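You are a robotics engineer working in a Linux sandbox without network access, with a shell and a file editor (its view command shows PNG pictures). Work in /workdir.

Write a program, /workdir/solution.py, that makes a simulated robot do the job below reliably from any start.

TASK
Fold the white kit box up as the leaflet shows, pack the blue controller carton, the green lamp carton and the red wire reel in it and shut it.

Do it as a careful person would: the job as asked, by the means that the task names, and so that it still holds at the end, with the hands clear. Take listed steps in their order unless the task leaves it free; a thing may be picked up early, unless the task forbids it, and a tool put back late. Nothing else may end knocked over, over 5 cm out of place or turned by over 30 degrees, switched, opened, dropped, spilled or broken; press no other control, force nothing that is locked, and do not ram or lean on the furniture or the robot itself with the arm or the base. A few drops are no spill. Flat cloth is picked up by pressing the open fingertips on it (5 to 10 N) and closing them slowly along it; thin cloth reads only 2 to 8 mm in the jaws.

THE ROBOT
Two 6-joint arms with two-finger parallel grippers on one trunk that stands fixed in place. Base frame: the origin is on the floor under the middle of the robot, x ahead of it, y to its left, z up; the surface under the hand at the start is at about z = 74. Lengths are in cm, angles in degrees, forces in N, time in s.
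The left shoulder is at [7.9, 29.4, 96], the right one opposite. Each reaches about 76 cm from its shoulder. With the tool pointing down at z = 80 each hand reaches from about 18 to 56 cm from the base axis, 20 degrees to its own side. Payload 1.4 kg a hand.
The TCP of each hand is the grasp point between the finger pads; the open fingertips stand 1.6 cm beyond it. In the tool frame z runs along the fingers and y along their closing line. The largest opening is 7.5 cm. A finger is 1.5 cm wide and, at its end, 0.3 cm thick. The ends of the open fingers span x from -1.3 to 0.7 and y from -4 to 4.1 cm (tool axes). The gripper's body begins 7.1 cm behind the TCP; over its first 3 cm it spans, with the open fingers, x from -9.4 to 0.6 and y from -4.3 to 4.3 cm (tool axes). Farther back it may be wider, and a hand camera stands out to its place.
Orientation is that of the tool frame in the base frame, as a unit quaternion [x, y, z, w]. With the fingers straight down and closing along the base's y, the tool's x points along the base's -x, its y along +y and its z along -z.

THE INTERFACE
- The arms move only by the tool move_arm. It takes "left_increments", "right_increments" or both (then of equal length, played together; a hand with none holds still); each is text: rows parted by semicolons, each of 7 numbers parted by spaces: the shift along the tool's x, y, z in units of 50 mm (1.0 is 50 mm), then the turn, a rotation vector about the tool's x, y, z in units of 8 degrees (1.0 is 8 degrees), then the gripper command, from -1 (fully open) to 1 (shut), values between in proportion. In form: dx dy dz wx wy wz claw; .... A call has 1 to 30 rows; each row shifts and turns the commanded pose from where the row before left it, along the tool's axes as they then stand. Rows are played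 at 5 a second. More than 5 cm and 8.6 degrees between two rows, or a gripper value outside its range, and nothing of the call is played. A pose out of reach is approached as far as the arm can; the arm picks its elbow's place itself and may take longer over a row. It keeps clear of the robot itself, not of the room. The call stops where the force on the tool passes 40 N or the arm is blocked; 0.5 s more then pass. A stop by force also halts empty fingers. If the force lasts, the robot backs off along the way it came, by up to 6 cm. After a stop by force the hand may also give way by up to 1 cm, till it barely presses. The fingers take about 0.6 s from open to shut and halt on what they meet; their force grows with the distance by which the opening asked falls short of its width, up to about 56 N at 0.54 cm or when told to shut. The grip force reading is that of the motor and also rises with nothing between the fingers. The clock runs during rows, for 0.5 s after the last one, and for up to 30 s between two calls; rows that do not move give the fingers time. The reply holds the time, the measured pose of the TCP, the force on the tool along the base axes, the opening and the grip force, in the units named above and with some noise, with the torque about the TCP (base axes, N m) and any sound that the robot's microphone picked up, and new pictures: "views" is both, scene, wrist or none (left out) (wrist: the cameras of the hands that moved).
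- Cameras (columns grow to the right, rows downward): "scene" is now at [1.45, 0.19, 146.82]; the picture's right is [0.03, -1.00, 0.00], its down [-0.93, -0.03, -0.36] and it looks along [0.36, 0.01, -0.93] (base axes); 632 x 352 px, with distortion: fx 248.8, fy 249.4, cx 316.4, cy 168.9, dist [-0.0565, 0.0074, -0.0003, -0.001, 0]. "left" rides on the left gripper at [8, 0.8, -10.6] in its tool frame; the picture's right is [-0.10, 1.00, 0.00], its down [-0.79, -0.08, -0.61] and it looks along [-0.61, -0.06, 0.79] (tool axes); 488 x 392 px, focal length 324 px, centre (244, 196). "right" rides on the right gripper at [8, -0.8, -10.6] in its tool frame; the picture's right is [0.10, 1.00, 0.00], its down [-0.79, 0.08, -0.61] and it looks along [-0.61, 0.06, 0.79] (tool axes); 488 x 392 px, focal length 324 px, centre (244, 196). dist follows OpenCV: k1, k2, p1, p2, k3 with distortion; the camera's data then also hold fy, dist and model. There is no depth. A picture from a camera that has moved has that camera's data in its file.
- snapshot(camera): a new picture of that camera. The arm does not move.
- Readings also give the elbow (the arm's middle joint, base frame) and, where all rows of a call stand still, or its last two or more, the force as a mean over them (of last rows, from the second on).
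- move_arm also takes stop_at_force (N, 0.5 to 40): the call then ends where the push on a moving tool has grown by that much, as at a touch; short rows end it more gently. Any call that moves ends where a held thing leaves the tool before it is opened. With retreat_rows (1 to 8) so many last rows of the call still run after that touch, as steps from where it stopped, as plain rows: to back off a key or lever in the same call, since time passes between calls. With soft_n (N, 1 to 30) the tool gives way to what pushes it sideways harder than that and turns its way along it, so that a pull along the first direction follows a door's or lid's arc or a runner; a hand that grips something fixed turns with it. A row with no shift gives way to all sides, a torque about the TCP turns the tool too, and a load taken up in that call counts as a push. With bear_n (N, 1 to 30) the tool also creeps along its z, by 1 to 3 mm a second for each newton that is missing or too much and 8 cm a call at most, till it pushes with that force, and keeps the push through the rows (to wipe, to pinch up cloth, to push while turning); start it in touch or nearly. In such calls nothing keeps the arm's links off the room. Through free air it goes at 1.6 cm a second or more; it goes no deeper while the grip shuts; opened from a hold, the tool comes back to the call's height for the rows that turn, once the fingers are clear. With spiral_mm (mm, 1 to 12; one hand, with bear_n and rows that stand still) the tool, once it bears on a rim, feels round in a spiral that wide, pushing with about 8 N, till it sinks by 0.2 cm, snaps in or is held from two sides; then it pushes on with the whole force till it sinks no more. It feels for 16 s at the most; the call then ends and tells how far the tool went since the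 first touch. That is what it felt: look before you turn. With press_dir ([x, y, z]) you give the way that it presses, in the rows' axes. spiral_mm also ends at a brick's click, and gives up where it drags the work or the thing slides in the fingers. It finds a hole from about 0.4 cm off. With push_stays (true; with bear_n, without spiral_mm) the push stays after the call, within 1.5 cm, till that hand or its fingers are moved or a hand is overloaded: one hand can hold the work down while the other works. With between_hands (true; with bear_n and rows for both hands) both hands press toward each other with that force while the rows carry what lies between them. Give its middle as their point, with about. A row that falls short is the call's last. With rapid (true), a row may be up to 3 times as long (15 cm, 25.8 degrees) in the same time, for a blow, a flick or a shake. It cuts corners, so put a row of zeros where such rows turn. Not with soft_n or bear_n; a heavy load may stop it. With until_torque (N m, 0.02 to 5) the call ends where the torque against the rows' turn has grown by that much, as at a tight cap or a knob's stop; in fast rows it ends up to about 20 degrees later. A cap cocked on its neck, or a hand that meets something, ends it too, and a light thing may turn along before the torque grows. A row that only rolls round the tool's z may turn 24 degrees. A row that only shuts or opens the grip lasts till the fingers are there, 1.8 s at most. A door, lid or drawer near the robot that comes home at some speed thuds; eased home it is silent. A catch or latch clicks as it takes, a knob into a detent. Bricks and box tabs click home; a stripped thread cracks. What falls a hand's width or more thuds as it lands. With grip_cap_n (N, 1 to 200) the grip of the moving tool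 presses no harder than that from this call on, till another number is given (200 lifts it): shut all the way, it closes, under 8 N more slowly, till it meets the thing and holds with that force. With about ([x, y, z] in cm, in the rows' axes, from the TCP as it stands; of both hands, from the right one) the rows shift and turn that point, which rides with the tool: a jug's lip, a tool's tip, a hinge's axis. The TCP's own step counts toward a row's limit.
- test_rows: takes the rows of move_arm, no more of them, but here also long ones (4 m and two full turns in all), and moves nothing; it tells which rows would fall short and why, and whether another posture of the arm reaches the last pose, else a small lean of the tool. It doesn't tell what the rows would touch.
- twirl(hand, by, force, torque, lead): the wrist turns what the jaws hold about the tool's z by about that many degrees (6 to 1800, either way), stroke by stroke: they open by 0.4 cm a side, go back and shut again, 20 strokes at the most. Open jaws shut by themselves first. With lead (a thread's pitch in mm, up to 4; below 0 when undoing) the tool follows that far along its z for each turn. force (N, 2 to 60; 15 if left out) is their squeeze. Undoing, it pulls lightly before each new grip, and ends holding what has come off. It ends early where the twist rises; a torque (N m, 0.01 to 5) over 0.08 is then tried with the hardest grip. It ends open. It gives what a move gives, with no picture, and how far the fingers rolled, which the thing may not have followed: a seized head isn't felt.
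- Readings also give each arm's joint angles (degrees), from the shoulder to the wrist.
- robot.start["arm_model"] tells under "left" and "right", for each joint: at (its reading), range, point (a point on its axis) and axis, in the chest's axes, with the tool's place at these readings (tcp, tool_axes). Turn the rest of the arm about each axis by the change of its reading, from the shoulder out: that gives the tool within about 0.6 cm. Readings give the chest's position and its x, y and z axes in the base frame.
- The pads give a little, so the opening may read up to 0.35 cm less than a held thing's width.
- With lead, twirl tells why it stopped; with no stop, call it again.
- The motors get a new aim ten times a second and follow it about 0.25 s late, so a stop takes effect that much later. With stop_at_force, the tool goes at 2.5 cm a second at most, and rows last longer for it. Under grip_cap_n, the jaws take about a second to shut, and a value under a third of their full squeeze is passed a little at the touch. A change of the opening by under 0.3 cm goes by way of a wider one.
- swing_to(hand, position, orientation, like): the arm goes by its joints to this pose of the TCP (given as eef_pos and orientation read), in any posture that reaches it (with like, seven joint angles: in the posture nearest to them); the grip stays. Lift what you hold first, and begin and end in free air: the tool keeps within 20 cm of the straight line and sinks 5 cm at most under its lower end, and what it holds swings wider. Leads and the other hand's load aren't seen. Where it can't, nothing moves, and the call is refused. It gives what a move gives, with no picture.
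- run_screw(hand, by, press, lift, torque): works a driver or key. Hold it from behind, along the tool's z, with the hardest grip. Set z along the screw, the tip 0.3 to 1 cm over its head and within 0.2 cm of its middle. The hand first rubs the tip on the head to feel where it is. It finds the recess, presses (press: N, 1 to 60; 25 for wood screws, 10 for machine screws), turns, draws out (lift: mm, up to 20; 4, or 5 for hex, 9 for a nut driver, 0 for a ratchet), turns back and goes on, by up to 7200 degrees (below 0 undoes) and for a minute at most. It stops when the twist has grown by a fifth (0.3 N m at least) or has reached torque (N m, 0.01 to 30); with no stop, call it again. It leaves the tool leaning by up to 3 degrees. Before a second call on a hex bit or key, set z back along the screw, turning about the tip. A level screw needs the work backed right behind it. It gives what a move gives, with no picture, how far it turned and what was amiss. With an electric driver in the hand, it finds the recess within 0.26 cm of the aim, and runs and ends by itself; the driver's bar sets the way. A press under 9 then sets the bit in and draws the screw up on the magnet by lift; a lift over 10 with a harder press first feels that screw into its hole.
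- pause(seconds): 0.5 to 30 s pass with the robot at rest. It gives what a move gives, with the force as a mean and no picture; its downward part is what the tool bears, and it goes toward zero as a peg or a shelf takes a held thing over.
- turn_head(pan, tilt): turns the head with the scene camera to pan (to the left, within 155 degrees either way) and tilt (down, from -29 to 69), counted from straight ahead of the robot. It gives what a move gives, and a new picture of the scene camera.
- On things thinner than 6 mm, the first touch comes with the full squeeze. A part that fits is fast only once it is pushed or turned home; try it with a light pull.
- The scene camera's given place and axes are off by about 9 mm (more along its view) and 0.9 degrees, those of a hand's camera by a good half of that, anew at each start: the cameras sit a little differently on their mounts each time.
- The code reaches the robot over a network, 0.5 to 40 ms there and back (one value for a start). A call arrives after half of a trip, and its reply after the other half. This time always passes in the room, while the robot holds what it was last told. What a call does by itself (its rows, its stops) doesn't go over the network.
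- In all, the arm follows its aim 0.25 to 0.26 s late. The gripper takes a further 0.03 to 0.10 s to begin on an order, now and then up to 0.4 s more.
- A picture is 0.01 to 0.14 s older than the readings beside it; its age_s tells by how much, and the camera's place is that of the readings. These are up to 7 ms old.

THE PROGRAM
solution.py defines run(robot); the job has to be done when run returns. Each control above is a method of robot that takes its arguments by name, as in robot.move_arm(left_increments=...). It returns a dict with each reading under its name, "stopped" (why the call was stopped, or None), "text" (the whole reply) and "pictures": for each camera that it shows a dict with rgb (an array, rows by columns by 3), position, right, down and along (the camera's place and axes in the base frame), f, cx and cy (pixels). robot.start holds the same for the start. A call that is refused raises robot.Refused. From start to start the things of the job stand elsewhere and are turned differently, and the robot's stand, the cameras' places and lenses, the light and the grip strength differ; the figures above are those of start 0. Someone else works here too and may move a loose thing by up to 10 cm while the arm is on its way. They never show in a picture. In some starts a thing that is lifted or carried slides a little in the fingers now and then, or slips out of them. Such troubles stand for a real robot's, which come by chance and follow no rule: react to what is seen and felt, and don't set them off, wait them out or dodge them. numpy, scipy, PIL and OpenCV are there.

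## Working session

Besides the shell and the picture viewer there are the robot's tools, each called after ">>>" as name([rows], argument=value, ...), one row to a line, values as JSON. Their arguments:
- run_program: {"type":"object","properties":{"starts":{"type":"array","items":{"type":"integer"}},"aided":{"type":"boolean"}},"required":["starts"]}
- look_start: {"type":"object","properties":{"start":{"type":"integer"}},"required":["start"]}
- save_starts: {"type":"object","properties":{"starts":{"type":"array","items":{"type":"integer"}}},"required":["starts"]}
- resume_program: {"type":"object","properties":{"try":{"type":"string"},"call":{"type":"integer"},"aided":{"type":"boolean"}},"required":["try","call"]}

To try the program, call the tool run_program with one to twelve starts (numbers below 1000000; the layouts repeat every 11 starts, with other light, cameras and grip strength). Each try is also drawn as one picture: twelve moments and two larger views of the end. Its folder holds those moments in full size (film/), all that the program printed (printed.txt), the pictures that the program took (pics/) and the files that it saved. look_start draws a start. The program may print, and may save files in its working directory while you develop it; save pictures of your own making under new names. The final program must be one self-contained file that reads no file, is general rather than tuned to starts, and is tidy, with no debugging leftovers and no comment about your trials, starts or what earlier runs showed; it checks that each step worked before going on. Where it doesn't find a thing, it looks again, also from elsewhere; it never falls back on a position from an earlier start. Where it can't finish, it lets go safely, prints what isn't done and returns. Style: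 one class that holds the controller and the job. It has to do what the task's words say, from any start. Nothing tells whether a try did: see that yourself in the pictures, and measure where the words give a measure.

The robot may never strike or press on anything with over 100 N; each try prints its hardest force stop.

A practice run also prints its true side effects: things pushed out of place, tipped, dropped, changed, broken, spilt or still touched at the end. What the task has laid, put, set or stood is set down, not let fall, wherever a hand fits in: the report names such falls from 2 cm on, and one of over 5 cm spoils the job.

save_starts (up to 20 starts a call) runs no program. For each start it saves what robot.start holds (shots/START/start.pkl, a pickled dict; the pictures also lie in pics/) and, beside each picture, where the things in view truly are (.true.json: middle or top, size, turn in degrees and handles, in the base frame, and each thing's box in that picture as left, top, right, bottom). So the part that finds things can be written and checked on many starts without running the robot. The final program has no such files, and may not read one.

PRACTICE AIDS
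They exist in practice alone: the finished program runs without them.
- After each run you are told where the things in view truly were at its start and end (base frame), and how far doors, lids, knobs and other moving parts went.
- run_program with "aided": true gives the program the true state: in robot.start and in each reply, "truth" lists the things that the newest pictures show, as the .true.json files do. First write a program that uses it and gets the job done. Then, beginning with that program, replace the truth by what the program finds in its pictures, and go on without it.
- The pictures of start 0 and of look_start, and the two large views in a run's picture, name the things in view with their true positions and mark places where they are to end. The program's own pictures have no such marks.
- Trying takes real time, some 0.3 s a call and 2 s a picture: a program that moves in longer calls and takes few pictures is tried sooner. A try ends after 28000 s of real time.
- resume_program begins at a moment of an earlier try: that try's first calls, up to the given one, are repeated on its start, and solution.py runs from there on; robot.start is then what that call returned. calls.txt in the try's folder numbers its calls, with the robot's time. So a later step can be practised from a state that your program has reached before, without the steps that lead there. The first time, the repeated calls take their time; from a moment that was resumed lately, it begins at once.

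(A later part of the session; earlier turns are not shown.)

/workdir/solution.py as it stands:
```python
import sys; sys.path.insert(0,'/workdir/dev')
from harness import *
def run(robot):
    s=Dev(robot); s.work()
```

```bash
cd /workdir && cat dev/mech.py
```

```text
"""experiment controller: mechanics with truth"""
import numpy as np, pickle, glob
from scipy.spatial.transform import Rotation
np.set_printoptions(precision=2,suppress=True,linewidth=200)
HANDS=('left','right'); SIGN={'left':1,'right':-1}; OTHER={'left':'right','right':'left'}
X,Y,Z=np.eye(3); JOINTS=[0,1,3,4,5,6]; STIFF=np.array([300,210,210,15,15.5,10.5]); TIP=1.6
SHORT={'left side':'LS','right side':'RS','left front ear':'LF','left back ear':'LB','right front ear':'RF','right back ear':'RB','front wall':'FW','wall top':'WT','inner wall':'IW','back wall':'BW','lid':'LID','left lid wing':'LW','right lid wing':'RW','lid flap':'FL'}
def vec(*a): return np.array(a,float)
def unit(v): return np.asarray(v,float)/np.linalg.norm(v)
def turn(axis,deg):
    a=unit(axis);t=np.radians(deg);K=np.array([[0,-a[2],a[1]],[a[2],0,-a[0]],[-a[1],a[0],0]])
    return np.eye(3)+np.sin(t)*K+(1-np.cos(t))*K@K
def rotvec(R): return np.degrees(Rotation.from_matrix(R).as_rotvec())
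def from_rotvec(w): return Rotation.from_rotvec(np.radians(w)).as_matrix()
def sin(a): return np.sin(np.radians(a))
def cos(a): return np.cos(np.radians(a))
def tool(camera,toward=X,lean=0):
    x=unit([camera[0],camera[1],0]); R=np.stack([x,np.cross(-Z,x),-Z],1)
    return turn(np.cross(Z,toward),lean)@R
class Trouble(Exception): pass
class M:
    def __init__(s,robot):
        s.robot=robot; s.f=open('log.txt','a'); s.n=0; s.T={}; s.read={}; s.model={}
        s.note(robot.start)
        for h in HANDS:
            m=robot.start['arm_model'][h]; ax=np.array(m['axis'])[JOINTS]; c=vec(0,0,96)
            s.model[h]=dict(at=np.array(m['at'])[JOINTS],range=np.array(m['range'])[JOINTS],point=np.array(m['point'])[JOINTS]+c,axis=ax/np.linalg.norm(ax,axis=1)[:,None],tcp=m['tcp']+c,axes=Rotation.from_matrix(np.array(m['tool_axes']).T).as_matrix())
        s.aim={h:s.pose(h) for h in HANDS}; s.jaws={h:7.5 for h in HANDS}; s.q={h:np.array(s.read[h+'_joint angles'])[JOINTS] for h in HANDS}
        s.O=np.zeros(3); s.RB=np.eye(3)
    def P(s,*a): print(*a,file=s.f,flush=True)
    def note(s,r):
        s.read.update({k:v for k,v in r.items() if k not in('pictures','truth','arm_model')})
        if r.get('truth'):
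            s.cur={}
            for t in r['truth']:
                k=t['name'].replace('white kit box ','').replace('white kit box','box'); k=SHORT.get(k,k.split()[0]); s.T[k]=t; s.cur[k]=t
        if r.get('pictures'): pickle.dump(r,open('r%03d.pkl'%s.n,'wb'))
    def call(s,name,**kw):
        if (getattr(s.robot,'dry',False) is True):
            s.n+=1
            for h in HANDS:
                p,R=s.aim[h]; s.read[h+'_eef_pos']=p-TIP*R[:,2]; s.read[h+'_orientation']=Rotation.from_matrix(R).as_quat()
                s.read[h+'_ft_force']=vec(0,0,26*(p[2]<74.45)); s.read[h+'_width']=s.jaws[h] or 5
            return {'stopped':None}
        r=getattr(s.robot,name)(**kw); s.n+=1; s.note(r)
        for l in r['text'].split('\n'):
            if name!='snapshot' and not any(l.startswith(k) for k in ('clock','left_','right_','chest','head pan','left joints','right joints','stops so far')): s.P('   !',s.n,l[:170])
        return r
    def save(s): pickle.dump({k:v for k,v in s.__dict__.items() if k not in('robot','f')},open('st%03d.pkl'%s.n,'wb'))
    def load(s,run,n): s.__dict__.update(pickle.load(open(glob.glob('/workdir/runs/%s*/st%03d.pkl'%(run,n))[0],'rb')))
    def A(s):
        b=s.T['box']
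        return 'box %.1f %.1f %.1f y%d t%d '%(*b['centre'],b['yaw'],b['tilt'])+' '.join('%s=%.0f'%(k,s.cur[k]['now']) for k in SHORT.values() if k in s.cur and abs(s.cur[k]['now'])>1.5 and (not getattr(s,'show',None) or k in s.show))
    def rep(s,tag,h):
        s.P(s.n,tag,h[0],(s.RB.T@(s.pose(h)[0]-s.O)).round(1),(s.RB.T@s.read[h+'_ft_force']).round(0),'w%.1f'%s.read[h+'_width'],s.A())
    def look(s,dry=None):
        if dry and (getattr(s.robot,'dry',False) is True): s.T['box']=dict(centre=[*dry[:2],74.1],yaw=dry[2],tilt=0)
        b=s.T['box']; s.O=vec(*b['centre'][:2],74); s.RB=turn(Z,b['yaw'])
    def at(s,*p): return s.O+s.RB@vec(*p)
    def pose(s,h):
        R=Rotation.from_quat(s.read[h+'_orientation']).as_matrix(); return np.array(s.read[h+'_eef_pos'])+TIP*R[:,2],R
    def forward(s,h,q):
        m=s.model[h]; R=np.eye(3); t=np.zeros(3); P=[]; A=[]
        for pt,ax,a in zip(m['point'],m['axis'],q-m['at']):
            P.append(R@pt+t); A.append(R@ax); Ri=turn(ax,a); t=t+R@(pt-Ri@pt); R=R@Ri
        Rt=R@m['axes']; tip=R@m['tcp']+t+TIP*Rt[:,2]
        return tip,Rt,np.vstack([np.cross(A,tip-np.array(P)).T,np.array(A).T])
    def inverse(s,h,p,R,q):
        W=vec(1,1,1,20,20,20); lo,hi=s.model[h]['range'].T
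        for _ in range(60):
            pc,Rc,J=s.forward(h,q); e=np.r_[p-pc,np.radians(rotvec(R@Rc.T))]*W
            if np.linalg.norm(e)<0.01: return q
            J=J*W[:,None]; d=np.degrees(np.linalg.solve(J.T@J+0.5*np.eye(6),J.T@e))
            q=np.clip(q+d*min(1,20/abs(d).max()),lo+1,hi-1)
        return q if np.linalg.norm(e)<0.1 else None
    def rows(s,h,path,step,ang):
        rows=[]; p,R=s.aim[h]; q=s.q[h]; w=s.jaws[h]
        for p1,R1,*rest in path:
            if rest: w=rest[0]
            wv=rotvec(R.T@R1); n=int(max(1,np.ceil(np.linalg.norm(p1-p)/step),np.ceil(np.linalg.norm(wv)/ang)))
            a=p-TIP*R[:,2]; Ra=R
            for k in range(1,n+1):
                Rb=R@from_rotvec(wv*k/n); pb=p+(p1-p)*k/n; b=pb-TIP*Rb[:,2]
                q1=s.inverse(h,pb,Rb,q)
                if q1 is None: raise Trouble('%s cannot reach %s z=%s from %s'%(h,pb,Rb[:,2],q))
                q=q1; rows.append([*(Ra.T@(b-a)/5),*(wv/n/8),1-w/3.75]); a,Ra=b,Rb
            p,R=p1,R1
        return rows,(p,R),q,w
    def move(s,paths,step=3.5,ang=8,hold=0,**kw):
        plans={h:s.rows(h,p,step,ang) for h,p in paths.items()}; n=max(len(p[0]) for p in plans.values())+hold
        for h,(rows,aim,q,w) in plans.items():
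            rows+=[[0]*6+[1-w/3.75]]*(n-len(rows)); s.aim[h],s.q[h],s.jaws[h]=aim,q,w
        for i in range(0,n,30):
            r=s.call('move_arm',**{h+'_increments':';'.join(' '.join('%.5f'%v for v in row) for row in p[0][i:i+30]) for h,p in plans.items()},**kw)
            bad=r['stopped'] or 'out of reach' in r.get('text','')
            if bad:
                for h in (HANDS if r['stopped'] else plans): s.aim[h]=s.pose(h); s.q[h]=np.array(s.read[h+'_joint angles'])[JOINTS]
                break
        s.save(); return not bad
    def go(s,h,*path,**kw): return s.move({h:path},**kw)
    def grip(s,h,w,cap=200): return s.go(h,(*s.aim[h],w),hold=1 if w else 4,grip_cap_n=cap)
    def settle(s,h):
        p=s.aim[h]; s.aim[h]=s.pose(h); s.go(h,p,hold=1)
    def loaded(s,h,p,R,F,at=None):
        q=s.inverse(h,p,R,s.q[h])
        if q is None: raise Trouble('%s cannot press at %s z=%s'%(h,p,R[:,2]))
        J=s.forward(h,q)[2]; arm=np.zeros(3) if at is None else at-p
        tau=J.T@np.r_[F/100,np.cross(arm/100,F)]
        return s.forward(h,q+np.degrees(tau/STIFF))[:2]
    def touch(s,h,p,R,dz=0.6):
        s.go(h,(p+dz*Z,R),step=1.5); f0=s.read[h+'_ft_force'][2]
        while s.read[h+'_ft_force'][2]-f0<4.5 and dz>-1.5:
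            dz-=0.25; s.go(h,(p+dz*Z,R))
        return dz
    def press(s,h,p,R,F,at=None):
        dz=s.touch(h,p,R)
        ff=0; dz+=0.1
        for _ in range(4):
            miss=F-s.read[h+'_ft_force'][2]
            if abs(miss)<2.5 or (getattr(s.robot,'dry',False) is True): break
            ff+=0.65*miss; s.go(h,s.loaded(h,p+dz*Z,R,-ff*Z,at),step=0.4)
        return dz,ff
    def up(s,h,z=86,w=None):
        p,R=s.aim[h]; return (vec(p[0],p[1],max(z,p[2])),R,s.jaws[h] if w is None else w)
    def home(s,*hands,z=86):
        s.move({h:[s.up(h,z),(vec(32,SIGN[h]*32,90),tool(-X))] for h in hands})
    # ---- job
    def carry_item(s,h,name,to,yaw=None):
        t=s.T[name]; c=vec(*t['centre'][:2],74); cam=turn(Z,t['yaw'])@X if name!='red' else -X
        out=unit(vec(c[0]-6,c[1]-30*SIGN[h],0)); d=np.hypot(c[0]-6,c[1]-30*SIGN[h])
        if cam@out>0: cam=-cam
        R=tool(cam,-out,max(0,(d-46.5)*2.2))
        s.go(h,(c+6*Z,R,7.5),(c+0.5*Z,R)); s.go(h,(c+0.5*Z,R,0),hold=5,grip_cap_n=12)
        s.go(h,(c+1.3*Z,R),(vec(*to,75.3),R),(vec(*to,74.5),R),step=2.5); s.go(h,(vec(*to,74.5),R,7.5),hold=2); s.go(h,s.up(h,82))
    def drag(s,h,to):
        s.look(); R=tool(-X,Y*SIGN[h],15); p=s.at(0,0,0.3)
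        s.go(h,(p+5*Z,R,0)); dz,ff=s.press(h,p,R,10); d=vec(*to,74)-s.O
        for k in np.linspace(0,1,int(np.linalg.norm(d)/4)+2)[1:]:
            s.go(h,s.loaded(h,p+dz*Z+k*d,R,-ff*Z+6*unit(d)),step=1)
        s.go(h,(s.pose(h)[0]+4*Z,R)); s.rep('drag',h)
    def pinch(s,h,hinge,u,L,cap=17,top=35,F=27):
        v=np.cross(Z,u); cam=-v if v[0]>0 else v; T=lambda a:tool(cam,u,a)
        w=L+1.5; inner=hinge-0.7*u+0.3*Z
        def mid(a,w,inner): R=T(a); return inner+w/2*R[:,1]*np.sign(R[:,1]@u),R
        s.go(h,(mid(4,w,inner)[0]+8*Z,T(0),w),(mid(4,w,inner)[0]+1.5*Z,T(4)),hold=2); s.settle(h)
        dz,ff=s.press(h,*mid(4,w,inner),F,inner); s.rep('press',h)
        inner=inner+dz*Z
        s.go(h,(*s.loaded(h,*mid(4,L+0.6,inner),-ff*Z,inner),0),hold=6,grip_cap_n=cap); s.rep('pinch',h)
        ok=True
        for a in np.linspace(4,-top,10)[1:]:
            w=s.read[h+'_width']; inner=hinge-max(0,w+0.15-L)*u+(0.3+dz)*Z
            ok=s.go(h,s.loaded(h,*mid(a,w,inner),-ff*Z,inner),ang=1.5) and s.read[h+'_width']>L-1.5
            if not ok: break
        s.call('pause',seconds=2); s.rep('rolled',h)
        inner=hinge-0.4*u+(1.2+dz)*Z
        s.go(h,(*mid(a,L+1.5,inner),L+1.5),hold=2,step=0.7); s.go(h,(hinge+L/2*u+6*Z,T(0))); s.rep('free',h)
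        return ok
    def hold(s,h,p,lean=30,F=26,z=8):
        R=tool(-X,Y*SIGN[h],lean); s.go(h,(p+z*Z-z*0.3*R[:,2],R,0),grip_cap_n=200); s.go(h,(p+1.5*Z,R),hold=2); s.settle(h); s.press(h,p,R,F); s.rep('hold',h)
    def fold(s,h,hinge,u,L,peak,r=3.4,first=True):
        v=np.cross(Z,u); cam=-v if v[0]>0 else v
        def arc(a,r=r): return hinge+r*cos(a)*u+(0.15+r*sin(a))*Z,tool(cam,u,np.interp(a,[0,40,70,130,180],[42,38,25,10,10]))
        out=hinge+(L+2)*u
        s.go(h,(out+6*Z,arc(0)[1])); s.grip(h,0); s.go(h,(out+1.2*Z,arc(0)[1]),hold=2); s.settle(h); dz=s.touch(h,out+0.2*Z,arc(0)[1],0.9); s.P('dz',dz,s.pose(h)[0][2]-74)
        s.go(h,(out+(dz+0.75)*Z,arc(0)[1]),(hinge+(L-0.9)*u+(dz+0.75)*Z,arc(0)[1]),step=0.7); s.rep('under',h); hinge=hinge+(dz+0.4)*Z
        s.go(h,arc(20,L-1.1),arc(35,(L-1.1+r)/2),*[arc(a) for a in np.linspace(50,peak,8)],step=0.7,ang=4); s.rep('peak',h); s.call('pause',seconds=3); s.rep('peak',h)
        s.go(h,*[arc(a) for a in np.linspace(peak,70,6)],(hinge+3*u+4*Z,arc(70)[1]),(hinge+3*u+9*Z,arc(70)[1]),step=0.9,ang=5); s.rep('rest',h)
    def span(s,h,poses):
        q=s.model[h]['at']*0+[0,40,80,45,90,0]; n=0
        for p,R in poses:
            if n==0:
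                az=np.degrees(np.arctan2(p[1]-30*SIGN[h],p[0]-6)); q[0]=-az*SIGN[h]; q[5]=SIGN[h]*((np.degrees(np.arctan2(R[1,0],R[0,0]))-az)%360-180)
                if abs(q[5])>125: return 0
            q=s.inverse(h,p,R,q)
            if q is None or abs(q[5])>112: break
            n+=1
        return n
    def travel(s,h,p,R,w,z=86):
        """over the top, rolling by way of the wrist's middle"""
        p0,R0=s.aim[h]; mid=(p0+p)/2; mid[2]=z; a,b=vec(*p0[:2],max(z,p0[2])),vec(*p[:2],z)
        def roll(p,R): return (np.degrees(np.arctan2(R[1,0],R[0,0])-np.arctan2(p[1]-30*SIGN[h],p[0]-6)))%360
        r=(roll(p0,R0)+roll(p,R))/2+np.degrees(np.arctan2(mid[1]-30*SIGN[h],mid[0]-6))
        s.go(h,(a,R0),(mid,tool((cos(r),sin(r))),w),(b,R),(p,R),hold=2)
    def carry(s,to,yaw):
        O,y0=s.O,np.degrees(np.arctan2(s.RB[1,0],s.RB[0,0])); dy=(yaw-y0+180)%360-180; best=None
        for lean in (0,15,-15,25,-25):
          for h in HANDS:
            for sx in (-1,1):
                for y in (0,-3,3):
                    for c in (-1,1):
                        path=[(O+(vec(*to,74)-O)*k+turn(Z,y0+dy*k)@vec(sx*8.65,y,2.7),tool(turn(Z,y0+dy*k)@Y*c,turn(Z,y0+dy*k)@Y,lean)) for k in np.linspace(0,1,11)]
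                        n=s.span(h,[(path[0][0]+7.5*Z,path[0][1])]+path+[(path[-1][0]+7.5*Z,path[-1][1])])
                        if best is None or n>best[0]: best=n,h,path,sx,y,c,lean
          if best[0]==13: break
        n,h,path=best[:3]; s.P('carry',n,h,best[3:]); path=path[:n-1]
        s.travel(h,path[0][0]+4*Z,path[0][1],4,z=84); s.settle(h); s.go(h,path[0]); s.grip(h,0,20)
        s.go(h,*path,step=1.5,ang=5,hold=2); s.grip(h,3); s.go(h,s.up(h,83)); s.rep('carried',h); return h
    def ear(s,h,name,sx,sy,peak=138,r=3.3,deep=2.2):
        hinge=s.at(sx*8.65,sy*6.3,5.1-deep); a0=s.T[name]['now']
        def at(a,c):
            d=turn(Z,sx*sy*a)@(s.RB[:,1]*sy); return hinge+(r+1.3*(c>0))*d,tool(d*c)
        for _ in range(3):
            angles=np.linspace(a0,peak,18)
            n,c=max((s.span(h,[at(a,c) for a in angles]),c) for c in (1,-1)); top=angles[n-1]
            p,R=at(a0,c); s.travel(h,p+3.5*Z,R,3.5,z=82); s.settle(h); s.go(h,(p,R)); s.grip(h,0,45); s.rep('ear %d'%c,h)
            s.go(h,*[at(a,c) for a in angles[:n]],ang=8); s.call('pause',seconds=1.5); s.rep('peak %d'%top,h)
            a0=0.667*(top-18)
            s.go(h,*[at(a,c) for a in np.linspace(top,a0,5)],ang=8); s.grip(h,2.2); s.go(h,s.up(h,82)); s.rep('rest',h)
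            if top==peak: break
    def front(s,h):
        u=-s.RB[:,1]; hinge=s.at(0,-6.65,0); v=np.cross(Z,u); cam=-v if v[0]>0 else v; L=10.65
        def dirn(a): return cos(a)*u+sin(a)*Z
        def arc(a,r): return hinge+0.15*Z+r*dirn(a),tool(cam,u,np.interp(a,[0,40,70,100],[42,38,25,15]))
        out=hinge+(L+2)*u
        s.go(h,(out+6*Z,arc(0,0)[1])); s.grip(h,0); s.go(h,(out+1.2*Z,arc(0,0)[1]),hold=2); s.settle(h); dz=s.touch(h,out+0.2*Z,arc(0,0)[1],0.9); s.P('dz',dz,s.pose(h)[0][2]-74)
        s.go(h,(out+(dz+0.75)*Z,arc(0,0)[1]),(hinge+(L-1.1)*u+(dz+0.75)*Z,arc(0,0)[1]),step=0.7); s.rep('under',h)
        for A in ([10,20],[30,40],[50,60],[70,80],[90,100]):
            s.go(h,*[arc(a,np.interp(a,[0,30,100],[9.5,9,8.8])) for a in A],step=0.7,ang=4); s.rep('up %d'%A[-1],h)
    def roll(s,h):
        u=-s.RB[:,1]; hinge=s.at(0,-6.65,0); v=np.cross(Z,u); cam=-v if v[0]>0 else v
        def dirn(a): return cos(a)*u+sin(a)*Z
        def pose(t,w=None):
            r=np.interp(t,[30,90,180],[3.1,3.6,3.9]); inner=hinge+5.25*Z+0.7*dirn(90+t/2)+r*dirn(90+t)+0.15*dirn(t)
            lean=np.interp(t,[90,150],[15,0]); R=tool(cam,u,lean)
            if w is None: w=((hinge-inner)@u+0.15)/cos(lean)
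            return inner+w/2*R[:,1]*np.sign(R[:,1]@u),R,w
        s.go(h,pose(35,0),step=0.7)
        s.go(h,*[pose(35,w) for w in np.arange(0.5,6.1,0.5)],hold=1); s.rep('open',h)
        s.go(h,*[pose(t,6) for t in (50,65,80,90)],step=0.6); s.rep('90',h)
        s.go(h,pose(100,5.5),pose(110,5),step=0.6); s.rep('110',h)
        for T in ([120,130],[140,150],[158,166],[173,180]):
            s.go(h,*[pose(t) for t in T],step=0.6,grip_cap_n=30); s.rep('%d'%T[-1],h)
        s.call('snapshot',camera='left'); s.call('snapshot',camera='right')
        s.grip(h,0,30); s.rep('shut',h); s.grip(h,2.5); s.rep('open',h); s.go(h,s.up(h,83),views='both'); s.rep('up',h)
    def form(s,h,inside=False):
        u=-s.RB[:,1]; H=s.at(0.5,-6.65,0.15); v=np.cross(Z,u); cam=-v if v[0]>0 else v
        def dirn(a): return cos(a)*u+sin(a)*Z
        def pose(a,lean,back=0):
            I=H+4.3*dirn(a)+0.15*dirn(a+90); w=(H+5.1*dirn(a)-I)@dirn(-lean)+0.15
            return I+w/2*dirn(-lean)+back*dirn(90-lean),tool(cam,u,lean)
        a0=s.T['FW']['now']; l0=90-a0-7
        if not inside: s.go(h,(*pose(a0,l0,8.5),3),hold=2); s.settle(h); s.go(h,pose(a0,l0),step=1.2,hold=1); s.rep('in',h)
        s.grip(h,0,30); s.rep('gripped',h)
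        for a,l,F in ((30,l0,5),(22,l0,9),(15,40,10),(13,28,10),(12,15,10),(11,2,10),(10,-10,10)):
            s.go(h,s.loaded(h,*pose(a,l),-F*Z),ang=3,step=0.5); s.rep('form %d %d'%(a,l),h)
        s.call('pause',seconds=2); s.rep('form',h); s.call('snapshot',camera=h)
        s.go(h,pose(20,-5),pose(35,0),ang=4,step=0.7); s.grip(h,3); s.go(h,pose(42,-5,3),pose(42,-10,8),step=1.2); s.rep('formed',h)
    def roll2(s,h):
        u=-s.RB[:,1]; H=s.at(0,-6.65,0.15); v=np.cross(Z,u); cam=-v if v[0]>0 else v
        def dirn(a): return cos(a)*u+sin(a)*Z
        def pose(a,t,w=None):
            r=np.interp(t,[30,90,180],[3.1,3.3,3.9]); inner=H+5.1*dirn(a)+0.7*dirn(a+np.interp(t,[60,120,180],[45,85,90]))+r*dirn(a+t)+0.15*dirn(a+t-90)
            lean=np.interp(t,[60,90,150],[20,15,0]); R=tool(cam,u,lean)
            if w is None: w=((H-inner)@u+0.15)/cos(lean)
            return inner+w/2*R[:,1]*np.sign(R[:,1]@u),R,w
        p,R,w=pose(22,60,5.5); s.go(h,(p+6*Z,R,w),(p,R),hold=1); s.settle(h)
        for a,t in ((45,60),(60,70),(75,78),(90,85)): s.go(h,pose(a,t,5.5),step=0.7); s.rep('raise %d'%a,h)
        s.go(h,pose(90,98,5),pose(90,110,4.6),step=0.6); s.rep('110',h)
        for T in ([120,130],[140,150],[158,166],[173,180]):
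            s.go(h,*[pose(90,t) for t in T],step=0.6,grip_cap_n=30); s.rep('%d'%T[-1],h)
        s.grip(h,0,30); s.rep('shut',h); s.call('snapshot',camera='left'); s.grip(h,2.5); s.rep('open',h)
    def follow(s,h,steps,tag='',tol=0.45,**kw):
        bias=getattr(s,'bias',np.zeros(3))
        for k,(p,R,F) in enumerate(steps):
            want=p+0.08*F*[1,1,0]
            for _ in range(4):
                s.go(h,s.loaded(h,want+bias,R,F),step=0.7,ang=4,**kw); err=(want-s.pose(h)[0])*[1,1,0]
                if getattr(s.robot,'dry',False) is True: break
                bias=bias+0.8*err*min(1,2/np.linalg.norm(err)); s.rep(tag+' %d e=%s'%(k,(s.RB.T@err)[:2].round(1)),h)
                if np.linalg.norm(err)<tol+0.3: break
        s.bias=bias
    def fold2(s,h,hinge,u,L,peak,r=3.0,T=18):
        v=np.cross(Z,u); cam=-v if v[0]>0 else v
        def arc(a,r=r): return hinge+r*cos(a)*u+(0.15+r*sin(a))*Z+0.3*(sin(a)*u-cos(a)*Z)*(a>30),tool(cam,u,np.interp(a,[0,40,70,130,180],[42,38,25,10,10])),T/r*(cos(a)*Z-sin(a)*u)
        out=hinge+(L+2)*u
        s.go(h,(out+6*Z,arc(0)[1])); s.grip(h,0); s.go(h,(out+1.2*Z,arc(0)[1]),hold=2); s.settle(h); dz=s.touch(h,out+0.2*Z,arc(0)[1],0.9); s.P('dz',dz,s.pose(h)[0][2]-74)
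        s.go(h,(out+(dz+0.75)*Z,arc(0)[1]),(hinge+(L-0.9)*u+(dz+0.75)*Z,arc(0)[1]),step=0.7); s.rep('under',h); hinge=hinge+(dz+0.5)*Z
        s.go(h,arc(20,L-1.1)[:2],step=0.7); s.bias=np.zeros(3)
        s.follow(h,[arc(a) for a in np.linspace(40,peak,7)],'arc'); s.call('pause',seconds=3); s.rep('peak',h)
        s.go(h,*[arc(a)[:2] for a in np.linspace(peak,70,6)],(hinge+3*u+4*Z,arc(70)[1]),(hinge+3*u+9*Z,arc(70)[1]),step=0.9,ang=5); s.rep('rest',h)
    def pack(s,h,name,to,along):
        t=s.T[name]; c=vec(*t['centre'][:2],74); best=None
        for k in (1,-1):
            cam=turn(Z,t['yaw'])@X*k if name!='red' else -X
            for k2 in (1,-1):
                a=[(c+z*Z,tool(cam)) for z in (8,0.5,8)]; b=[(to+z*Z,tool(along*k2)) for z in (9,0.8)]
                n=s.span(h,a)+s.span(h,b)
                if best is None or n>best[0]: best=n,a,b
        n,a,b=best; s.P(name,n)
        s.travel(h,*a[0],7.5,z=83); s.settle(h); s.go(h,a[1]); s.go(h,(*a[1],0),hold=5,grip_cap_n=12); w=s.read[h+'_width']
        s.travel(h,*b[0],0,z=83); s.settle(h); s.go(h,b[1],step=1.5,hold=2); s.rep('down',h); s.grip(h,w+1.0); s.go(h,s.up(h,83)); s.P(s.RB.T@(s.T[name]['centre']-s.O),s.T[name]['yaw'])
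    def lid(s):
        u=s.RB[:,1]; h='right'; cam=s.RB[:,0]; H=s.at(0,6.65,0.15)
        def dirn(a): return cos(a)*u+sin(a)*Z
        def wing(a): return H+8.2*cam+11.5*dirn(a)+1.7*dirn(a+90),tool(u,u,0)
        p,R=wing(0); s.travel(h,p+4*Z,R,3.5,z=83); s.settle(h); s.go(h,(p,R)); s.grip(h,0,12); s.rep('wing',h)
        for A in ((8,16),(24,32),(40,48),(53,58)): s.go(h,*[wing(a) for a in A],step=1.2); s.rep('lift',h)
        s.call('pause',seconds=1.5); s.rep('lifted',h)
        s.go(h,*[wing(a) for a in np.linspace(58,27,4)],step=1.2); s.grip(h,3); p,R=s.aim[h]; s.go(h,(p-4.5*R[:,2],R),(s.at(6,24,15),tool(u+cam,u,20)),(s.at(0,30,11),tool(cam,u,42))); s.grip(h,0); s.rep('free',h)
        def arc(t,r,lean):
            b=min(t,90); n=dirn(t+90); return H+5.1*dirn(b)+r*dirn(t)-0.3*n,tool(cam,u,lean),20/(r+5.1*(t<=90))*n
        def flank(t,d=4):
            R=tool(cam,u,42); return H+17.15*dirn(t)+d*R[:,2]-(0.2+0.19*d)*dirn(138),R,1.2*dirn(t+90)
        p,R,_=flank(20); s.go(h,(p+5*u,R),(p,R),step=2); s.rep('under',h); s.bias=np.zeros(3)
        s.go(h,*[flank(t)[:2] for t in (30,40,50,58)],step=1.2); s.rep('flank',h)
        s.follow(h,[arc(*a) for a in ((70,7.5,42),(80,6.5,40),(90,6,35),(100,6,30),(112,6,25),(124,6,20),(133,6,20))],'arc')
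        s.call('snapshot',camera='scene'); s.call('snapshot',camera='right'); s.save()
        s.follow(h,[arc(144,5.5,20)],'shut'); s.P('TUCK',s.n); s.save()
    def tuck(s):
        u=s.RB[:,1]; h='right'; cam=s.RB[:,0]; H=s.at(0,6.65,5.25); o='left'
        def dirn(a): return cos(a)*u+sin(a)*Z
        def arc(t,r=5.5,F=None): n=dirn(t+90); return H+r*dirn(t)-0.3*n,tool(cam,u,20),(F or 18/r)*n
        R=tool(cam,-u,22); p,R0=s.aim[o]; p=s.pose(o)[0]
        s.go(o,(p+0.7*Z,s.pose(o)[1]),(s.at(0,-10.5,8.5),R),step=1); s.rep('holder off',o)
        s.follow(h,[arc(151)],'shut')
        hinge=H+12.25*dirn(151)
        def push(f): return hinge+4.3*dirn(151+f)+1.6*R[:,2]-0.55*dirn(22),R,3.8*max(0,f-55)/48*dirn(151+f+90)
        s.go(o,(push(50)[0]-1.2*u+0.5*Z,R),hold=1); s.settle(o); s.rep('ready',o); rb=s.bias; s.bias=np.zeros(3)
        s.follow(o,[push(f) for f in (58,70,82,94,106)],'tuck'); s.bias=rb
        s.call('snapshot',camera='left')
        s.follow(h,[arc(156),arc(160,F=5),arc(164,F=7),arc(168,F=8)],'shut'); s.rep('left',o)
        s.go(o,(s.at(0,-8,7),R),(s.at(0,-14,12),R),step=1); s.rep('left off',o)
        s.follow(h,[arc(173,F=8),arc(178,F=8),arc(182,F=8)],'shut'); s.call('pause',seconds=2); s.rep('down',h)
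        s.go(h,s.up(h,84),step=1); s.rep('off',h); s.home('left','right'); s.call('pause',seconds=15); s.call('snapshot',camera='scene'); s.rep('end',h)
```

```bash
cd /workdir && for r in 023 025 031 032 034 035 045; do echo "=== $r"; cat runs/${r}_*/solution.py | cut -c1-420; done
```

```text
=== 023
import sys; sys.path.insert(0,'/workdir/dev')
from mech import *
def run(robot):
    s=M(robot); s.load('021',53)
    for h,sg in (('left',-1),('right',1)):
        if sg>0:
            s.look(); s.pinch(h,s.at(sg*8.65,0,0),sg*s.RB[:,0],5.15); s.look()
            s.hold(OTHER[h],s.at(-sg*1.5,0,0.3))
        s.fold(h,s.at(sg*8.65,0,0),sg*s.RB[:,0],5.15,170)
        s.home('left','right'); s.call('snapshot',camera='scene'); s.save()
=== 025
import sys; sys.path.insert(0,'/workdir/dev')
from mech import *
def run(robot):
    s=M(robot); s.load('024',142); s.show=['LS','RS','LF','RF','LB','RB','FW','WT','IW']
    s.ear('left','RF',1,-1)
    s.travel('left',vec(32,32,90),tool(-X),0); s.home('right'); s.call('snapshot',camera='scene'); s.look()
    s.hold('left',s.at(0,-10,0.3),F=18)
    s.ear('right','LB',-1,1); s.ear('right','RB',1,1)
    s.travel('right',vec(32,-32,90),tool(-X),0); s.home('left'); s.call('snapshot',camera='scene'); s.save(); s.look(); s.P('EARS DONE',s.n)
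    s.pinch('left',s.at(0,-12.45,0),-s.RB[:,1],4.9); s.call('snapshot',camera='left'); s.save()
=== 031
import sys; sys.path.insert(0,'/workdir/dev')
from mech import *
def run(robot):
    s=M(robot); s.load('030',251); h='left'
    s.form(h,True); s.roll2(h)
=== 032
import sys; sys.path.insert(0,'/workdir/dev')
from mech import *
def run(robot):
    s=M(robot); s.load('031',276); h='left'
    for dz in (0.4,0.4,0.3):
        p,R=s.aim[h]; s.go(h,(p+dz*Z,R),hold=3); s.rep('up',h)
    for cap in (40,200):
        s.grip(h,0,cap); s.rep('cap %d %.0f'%(cap,s.read['left_grasp_force']),h)
    s.call('snapshot',camera='left'); s.call('snapshot',camera='right')
    s.grip(h,2.5); s.rep('open',h); s.grip(h,4); s.rep('open',h)
=== 034
import sys; sys.path.insert(0,'/workdir/dev')
from mech import *
def run(robot):
    s=M(robot); s.load('032',281); h='left'; u=-s.RB[:,1]
    def rep(t): s.P(s.n,t,(s.RB.T@(s.pose(h)[0]-s.O)).round(2),(s.RB.T@s.pose(h)[1][:,2]).round(2),(s.RB.T@s.read[h+'_ft_force']).round(0),s.read[h+'_width'],[s.T[k]['now'] for k in s.show])
    p,R=s.aim['right']; s.go('right',(p+2*Z,R),(p+9*Z+6*s.RB[:,1],R)); rep('holder off')
    p,R=s.aim[h]; s.grip(h,0,25)
    for l in (-4,-8,-12,0,5,0):
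        s.go(h,(p,tool(-X,u,l)),hold=3); rep('lean %d'%l)
    s.grip(h,0,12)
    for dz in (-0.5,-1,-1.5,-2):
        s.go(h,(p+dz*Z,R),hold=3); rep('down %.1f'%dz)
    s.call('snapshot',camera='left')
    s.grip(h,1.6)
    for i in range(6): s.call('pause',seconds=1.5); rep('wait')
=== 035
import sys; sys.path.insert(0,'/workdir/dev')
from mech import *
def run(robot):
    s=M(robot); s.load('034',296); s.n=302; h='left'; s.show=['FW','WT','IW','BW','LID','FL']
    s.grip(h,3); s.go(h,s.up(h,82)); s.home('right'); s.call('snapshot',camera='scene'); s.look()
    R=tool(Y); p=s.at(0,-6.2,5.6); s.go(h,(p+3*Z,R,0),(p+1.2*Z,R),hold=2,grip_cap_n=200); s.settle(h); s.press(h,p,R,24); s.rep('top',h)
    s.go(h,(p+3*Z,R)); s.rep('off',h); s.look()
    u=s.RB[:,1]
    s.pinch('right',s.at(0,24,0),u,4.2); s.look(); s.go('right',(s.at(0,32,8),tool(-X,u,30)))
    s.hold('left',s.at(0,15.5,0.3),lean=25)
    s.fold('right',s.at(0,24,0),u,4.2,185,r=2.8)
    p,R=s.aim['left']; s.go('left',(p+2*Z,R),(p+9*Z-2*u,R)); s.home('left','right'); s.call('snapshot',camera='scene'); s.rep('done',h)
=== 045
import sys; sys.path.insert(0,'/workdir/dev')
from mech import *
def run(robot):
    s=M(robot); s.load('035',347); s.show=['BW','LID','FL','LW','RW','LB','RB']
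    def clear(o,u): p,R=s.aim[o]; s.go(o,(p+2*Z,R),(p+9*Z-2*u,R)); s.home('left','right'); s.call('snapshot',camera='scene'); s.rep('done',o)
    u=s.RB[:,1]; s.fold2('right',s.at(0,24,0),u,4.2,103); clear('left',u)
    s.look((38.2,2.7,-178)); h=s.carry((48,0),90); s.home(h); s.call('snapshot',camera='scene'); s.look((48,0,90))
    for h,sx in (('left',1),('right',-1)):
        u=s.RB[:,0]*sx; o=OTHER[h]
        for _ in range(3):
            ok=s.pinch(h,s.at(8.2*sx,19.2,0),u,3.95); s.look()
            if ok: break
        s.go(h,(s.at(17*sx,18.5,8),tool(-X,u,30)))
        s.hold(o,s.at(-1*sx,18,0.3),lean=25)
        s.fold2(h,s.at(8.2*sx,18.5,0),u,3.95,168); clear(o,u); s.look()
    h=s.carry((37,3),-180); s.travel(h,vec(32,32*SIGN[h],90),tool(-X),0); s.call('snapshot',camera='scene'); s.look((37,3,-180))
    s.hold('left',s.at(0,-6.2,5.4),F=20,lean=30)
    s.ear('right','LB',-1,1,peak=162); s.ear('right','RB',1,1,peak=162)
    s.travel('right',vec(32,-32,90),tool(-X),0); p,R=s.aim['left']; s.go('left',(p-5*R[:,2],R)); s.home('left'); s.call('snapshot',camera='scene'); s.look(); s.rep('EARS','left')
    s.pack('left','blue',s.at(-4.3,0.5,0),s.RB[:,1]); s.travel('left',vec(32,32,90),tool(-X),0)
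    s.pack('right','green',s.at(3.7,-3.1,0),s.RB[:,0])
    s.pack('right','red',s.at(3.5,1.5,0),s.RB[:,1]); s.travel('right',vec(32,-32,90),tool(-X),0); s.call('snapshot',camera='scene'); s.look(); s.save()
    s.P('LID',s.n); s.show=['BW','LID','FL']
    h='left'; p=s.at(0,-6.3,5.4); R=tool(-X,Y,32)
    s.go(h,(p+6*Z,R,0),grip_cap_n=200); s.go(h,(p+1.5*Z,R),hold=2); s.settle(h); dz,ff=s.press(h,p,R,26); s.rep('hold',h)
    s.go(h,s.loaded(h,p+dz*Z,R,-ff*Z+4*s.RB[:,1]),step=0.4); s.rep('hold',h)
    s.lid(); s.look(); s.tuck()
```

```bash
cd /workdir && ls runs; cat runs/049_start2/log.txt | cut -c1-200; ls runs/049_start2 | head -30
```

```text
002_start0
003_start0
004_start0
005_start0
006_start0
007_start0
008_start0
009_start0
010_start0
011_start0
012_start0
013_start0
014_start0
015_start0
016_start0
017_start0
018_start0
019_start0
020_start0
021_start0
022_start0
023_start0
024_start0
025_start0
026_start0
027_start0
028_start0
029_start0
030_start0
031_start0
032_start0
033_start0
034_start0
035_start0
036_start0
037_start0
038_start0
039_start0
040_start0
041_start0
042_start0
043_start0
044_start0
045_start0
046_start0
046_start14
046_start17
046_start2
047_start2
048_start2
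049_start2
049_start7
049_start9
3 survey box [ 37.6   6.3 -93.9] err [ 0.4 -0.8  0.1]  edge 20.0 leaflet 70.5
34 calibrated box [ 37.8   6.8 -94. ] err [ 0.6 -0.3 -0. ]  14 tips [2, 2] 50s [ 0.7 -0.1  0.1 -4.2  1.4 -1.7] [-1.2  0.7  0.2 -0.7 -2.7 -0.3]
35 item blue s [23.3 28.4 27.5] err [ 0.9 -0.1 -3.5]
35 item gree s [ 22.  -29.1  75. ] err [ 0.6 -0.5 -1. ]
35 item red  s [ 55.  -27.4   0. ] err [ 0.5 -0.4  0. ]
36 item gree s [ 22.  -29.1  75. ] err [ 0.6 -0.5 -1. ]
37   ! right hand out of reach, approached as far as the arm can: row 17 (row 17: the arm would meet the robot's body; short by 3.0 cm and 0.0 degrees)
37 TROUBLE a hand was stopped on its way: out of reach ['park', 'pick', 'draw_in', 'travel']
37 prepare r[ 36.7 -13.    6.7] F[-1  2  0] w0.0  box [37.2, 7.1, 74.1] -94.0 0
42 item gree s [ 22.  -29.1  73.4] err [ 0.6 -0.5 -2.6]
51 item gree s [ 28.1 -29.1  73.7] err [ 0.7 -0.4 -1.3]
53 item gree r [ 27.8 -28.9  74.5] err [ 0.4 -0.2 -0.5]
62 item gree r [ 32.7 -38.2   1.3] err [-0.1 -0.5 -0.7]
64 item blue s [23.3 28.4 27.5] err [ 0.9 -0.1 -3.5]
66 item blue l [23.2 28.5 29. ] err [ 0.8 -0.  -2. ]
75 item blue l [32.9 37.6  1.6] err [ 0.7 -0.1 -0.4]
77 item red  s [ 55.1 -27.4   0. ] err [ 0.6 -0.4  0. ]
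79 item red  r [ 55.  -27.4   0. ] err [ 0.5 -0.4  0. ]
88 item red  r [ 42.5 -38.1   0. ] err [-0.1 -0.5  0. ]
90 look  0.85 box [ 37.9   6.8 -94. ] err [ 0.7 -0.3 -0. ] 
98 look  0.79 box [ 36.3   1.6 -89.8] err [ 0.6 -0.3 -0.8] 
105 look  0.79 box [ 36.1   0.9 -89.5] err [ 0.6 -0.3 -0.5] 
136 calibrated box [ 36.1   1.  -89.6] err [ 0.6 -0.2 -0.6]  15 tips [2, 2] 55s [ 0.8  0.6 -0.3 -4.3  1.6 -1.7] [-1.   1.   0.1 -0.7 -3.   0.1]
137 MARK 1 make room clock 272.4 real 209
calls.txt
ck0137.key
ck0137.pkl
film
film.png
log.txt
pics
printed.txt
solution.py
v0003.pkl
v0004.pkl
v0006.pkl
v0008.pkl
v0010.pkl
v0012.pkl
v0014.pkl
v0016.pkl
v0018.pkl
v0021.pkl
v0023.pkl
v0025.pkl
v0027.pkl
v0029.pkl
v0031.pkl
v0033.pkl
v0035.pkl
v0036.pkl
v0042.pkl
v0051.pkl
v0053.pkl
```

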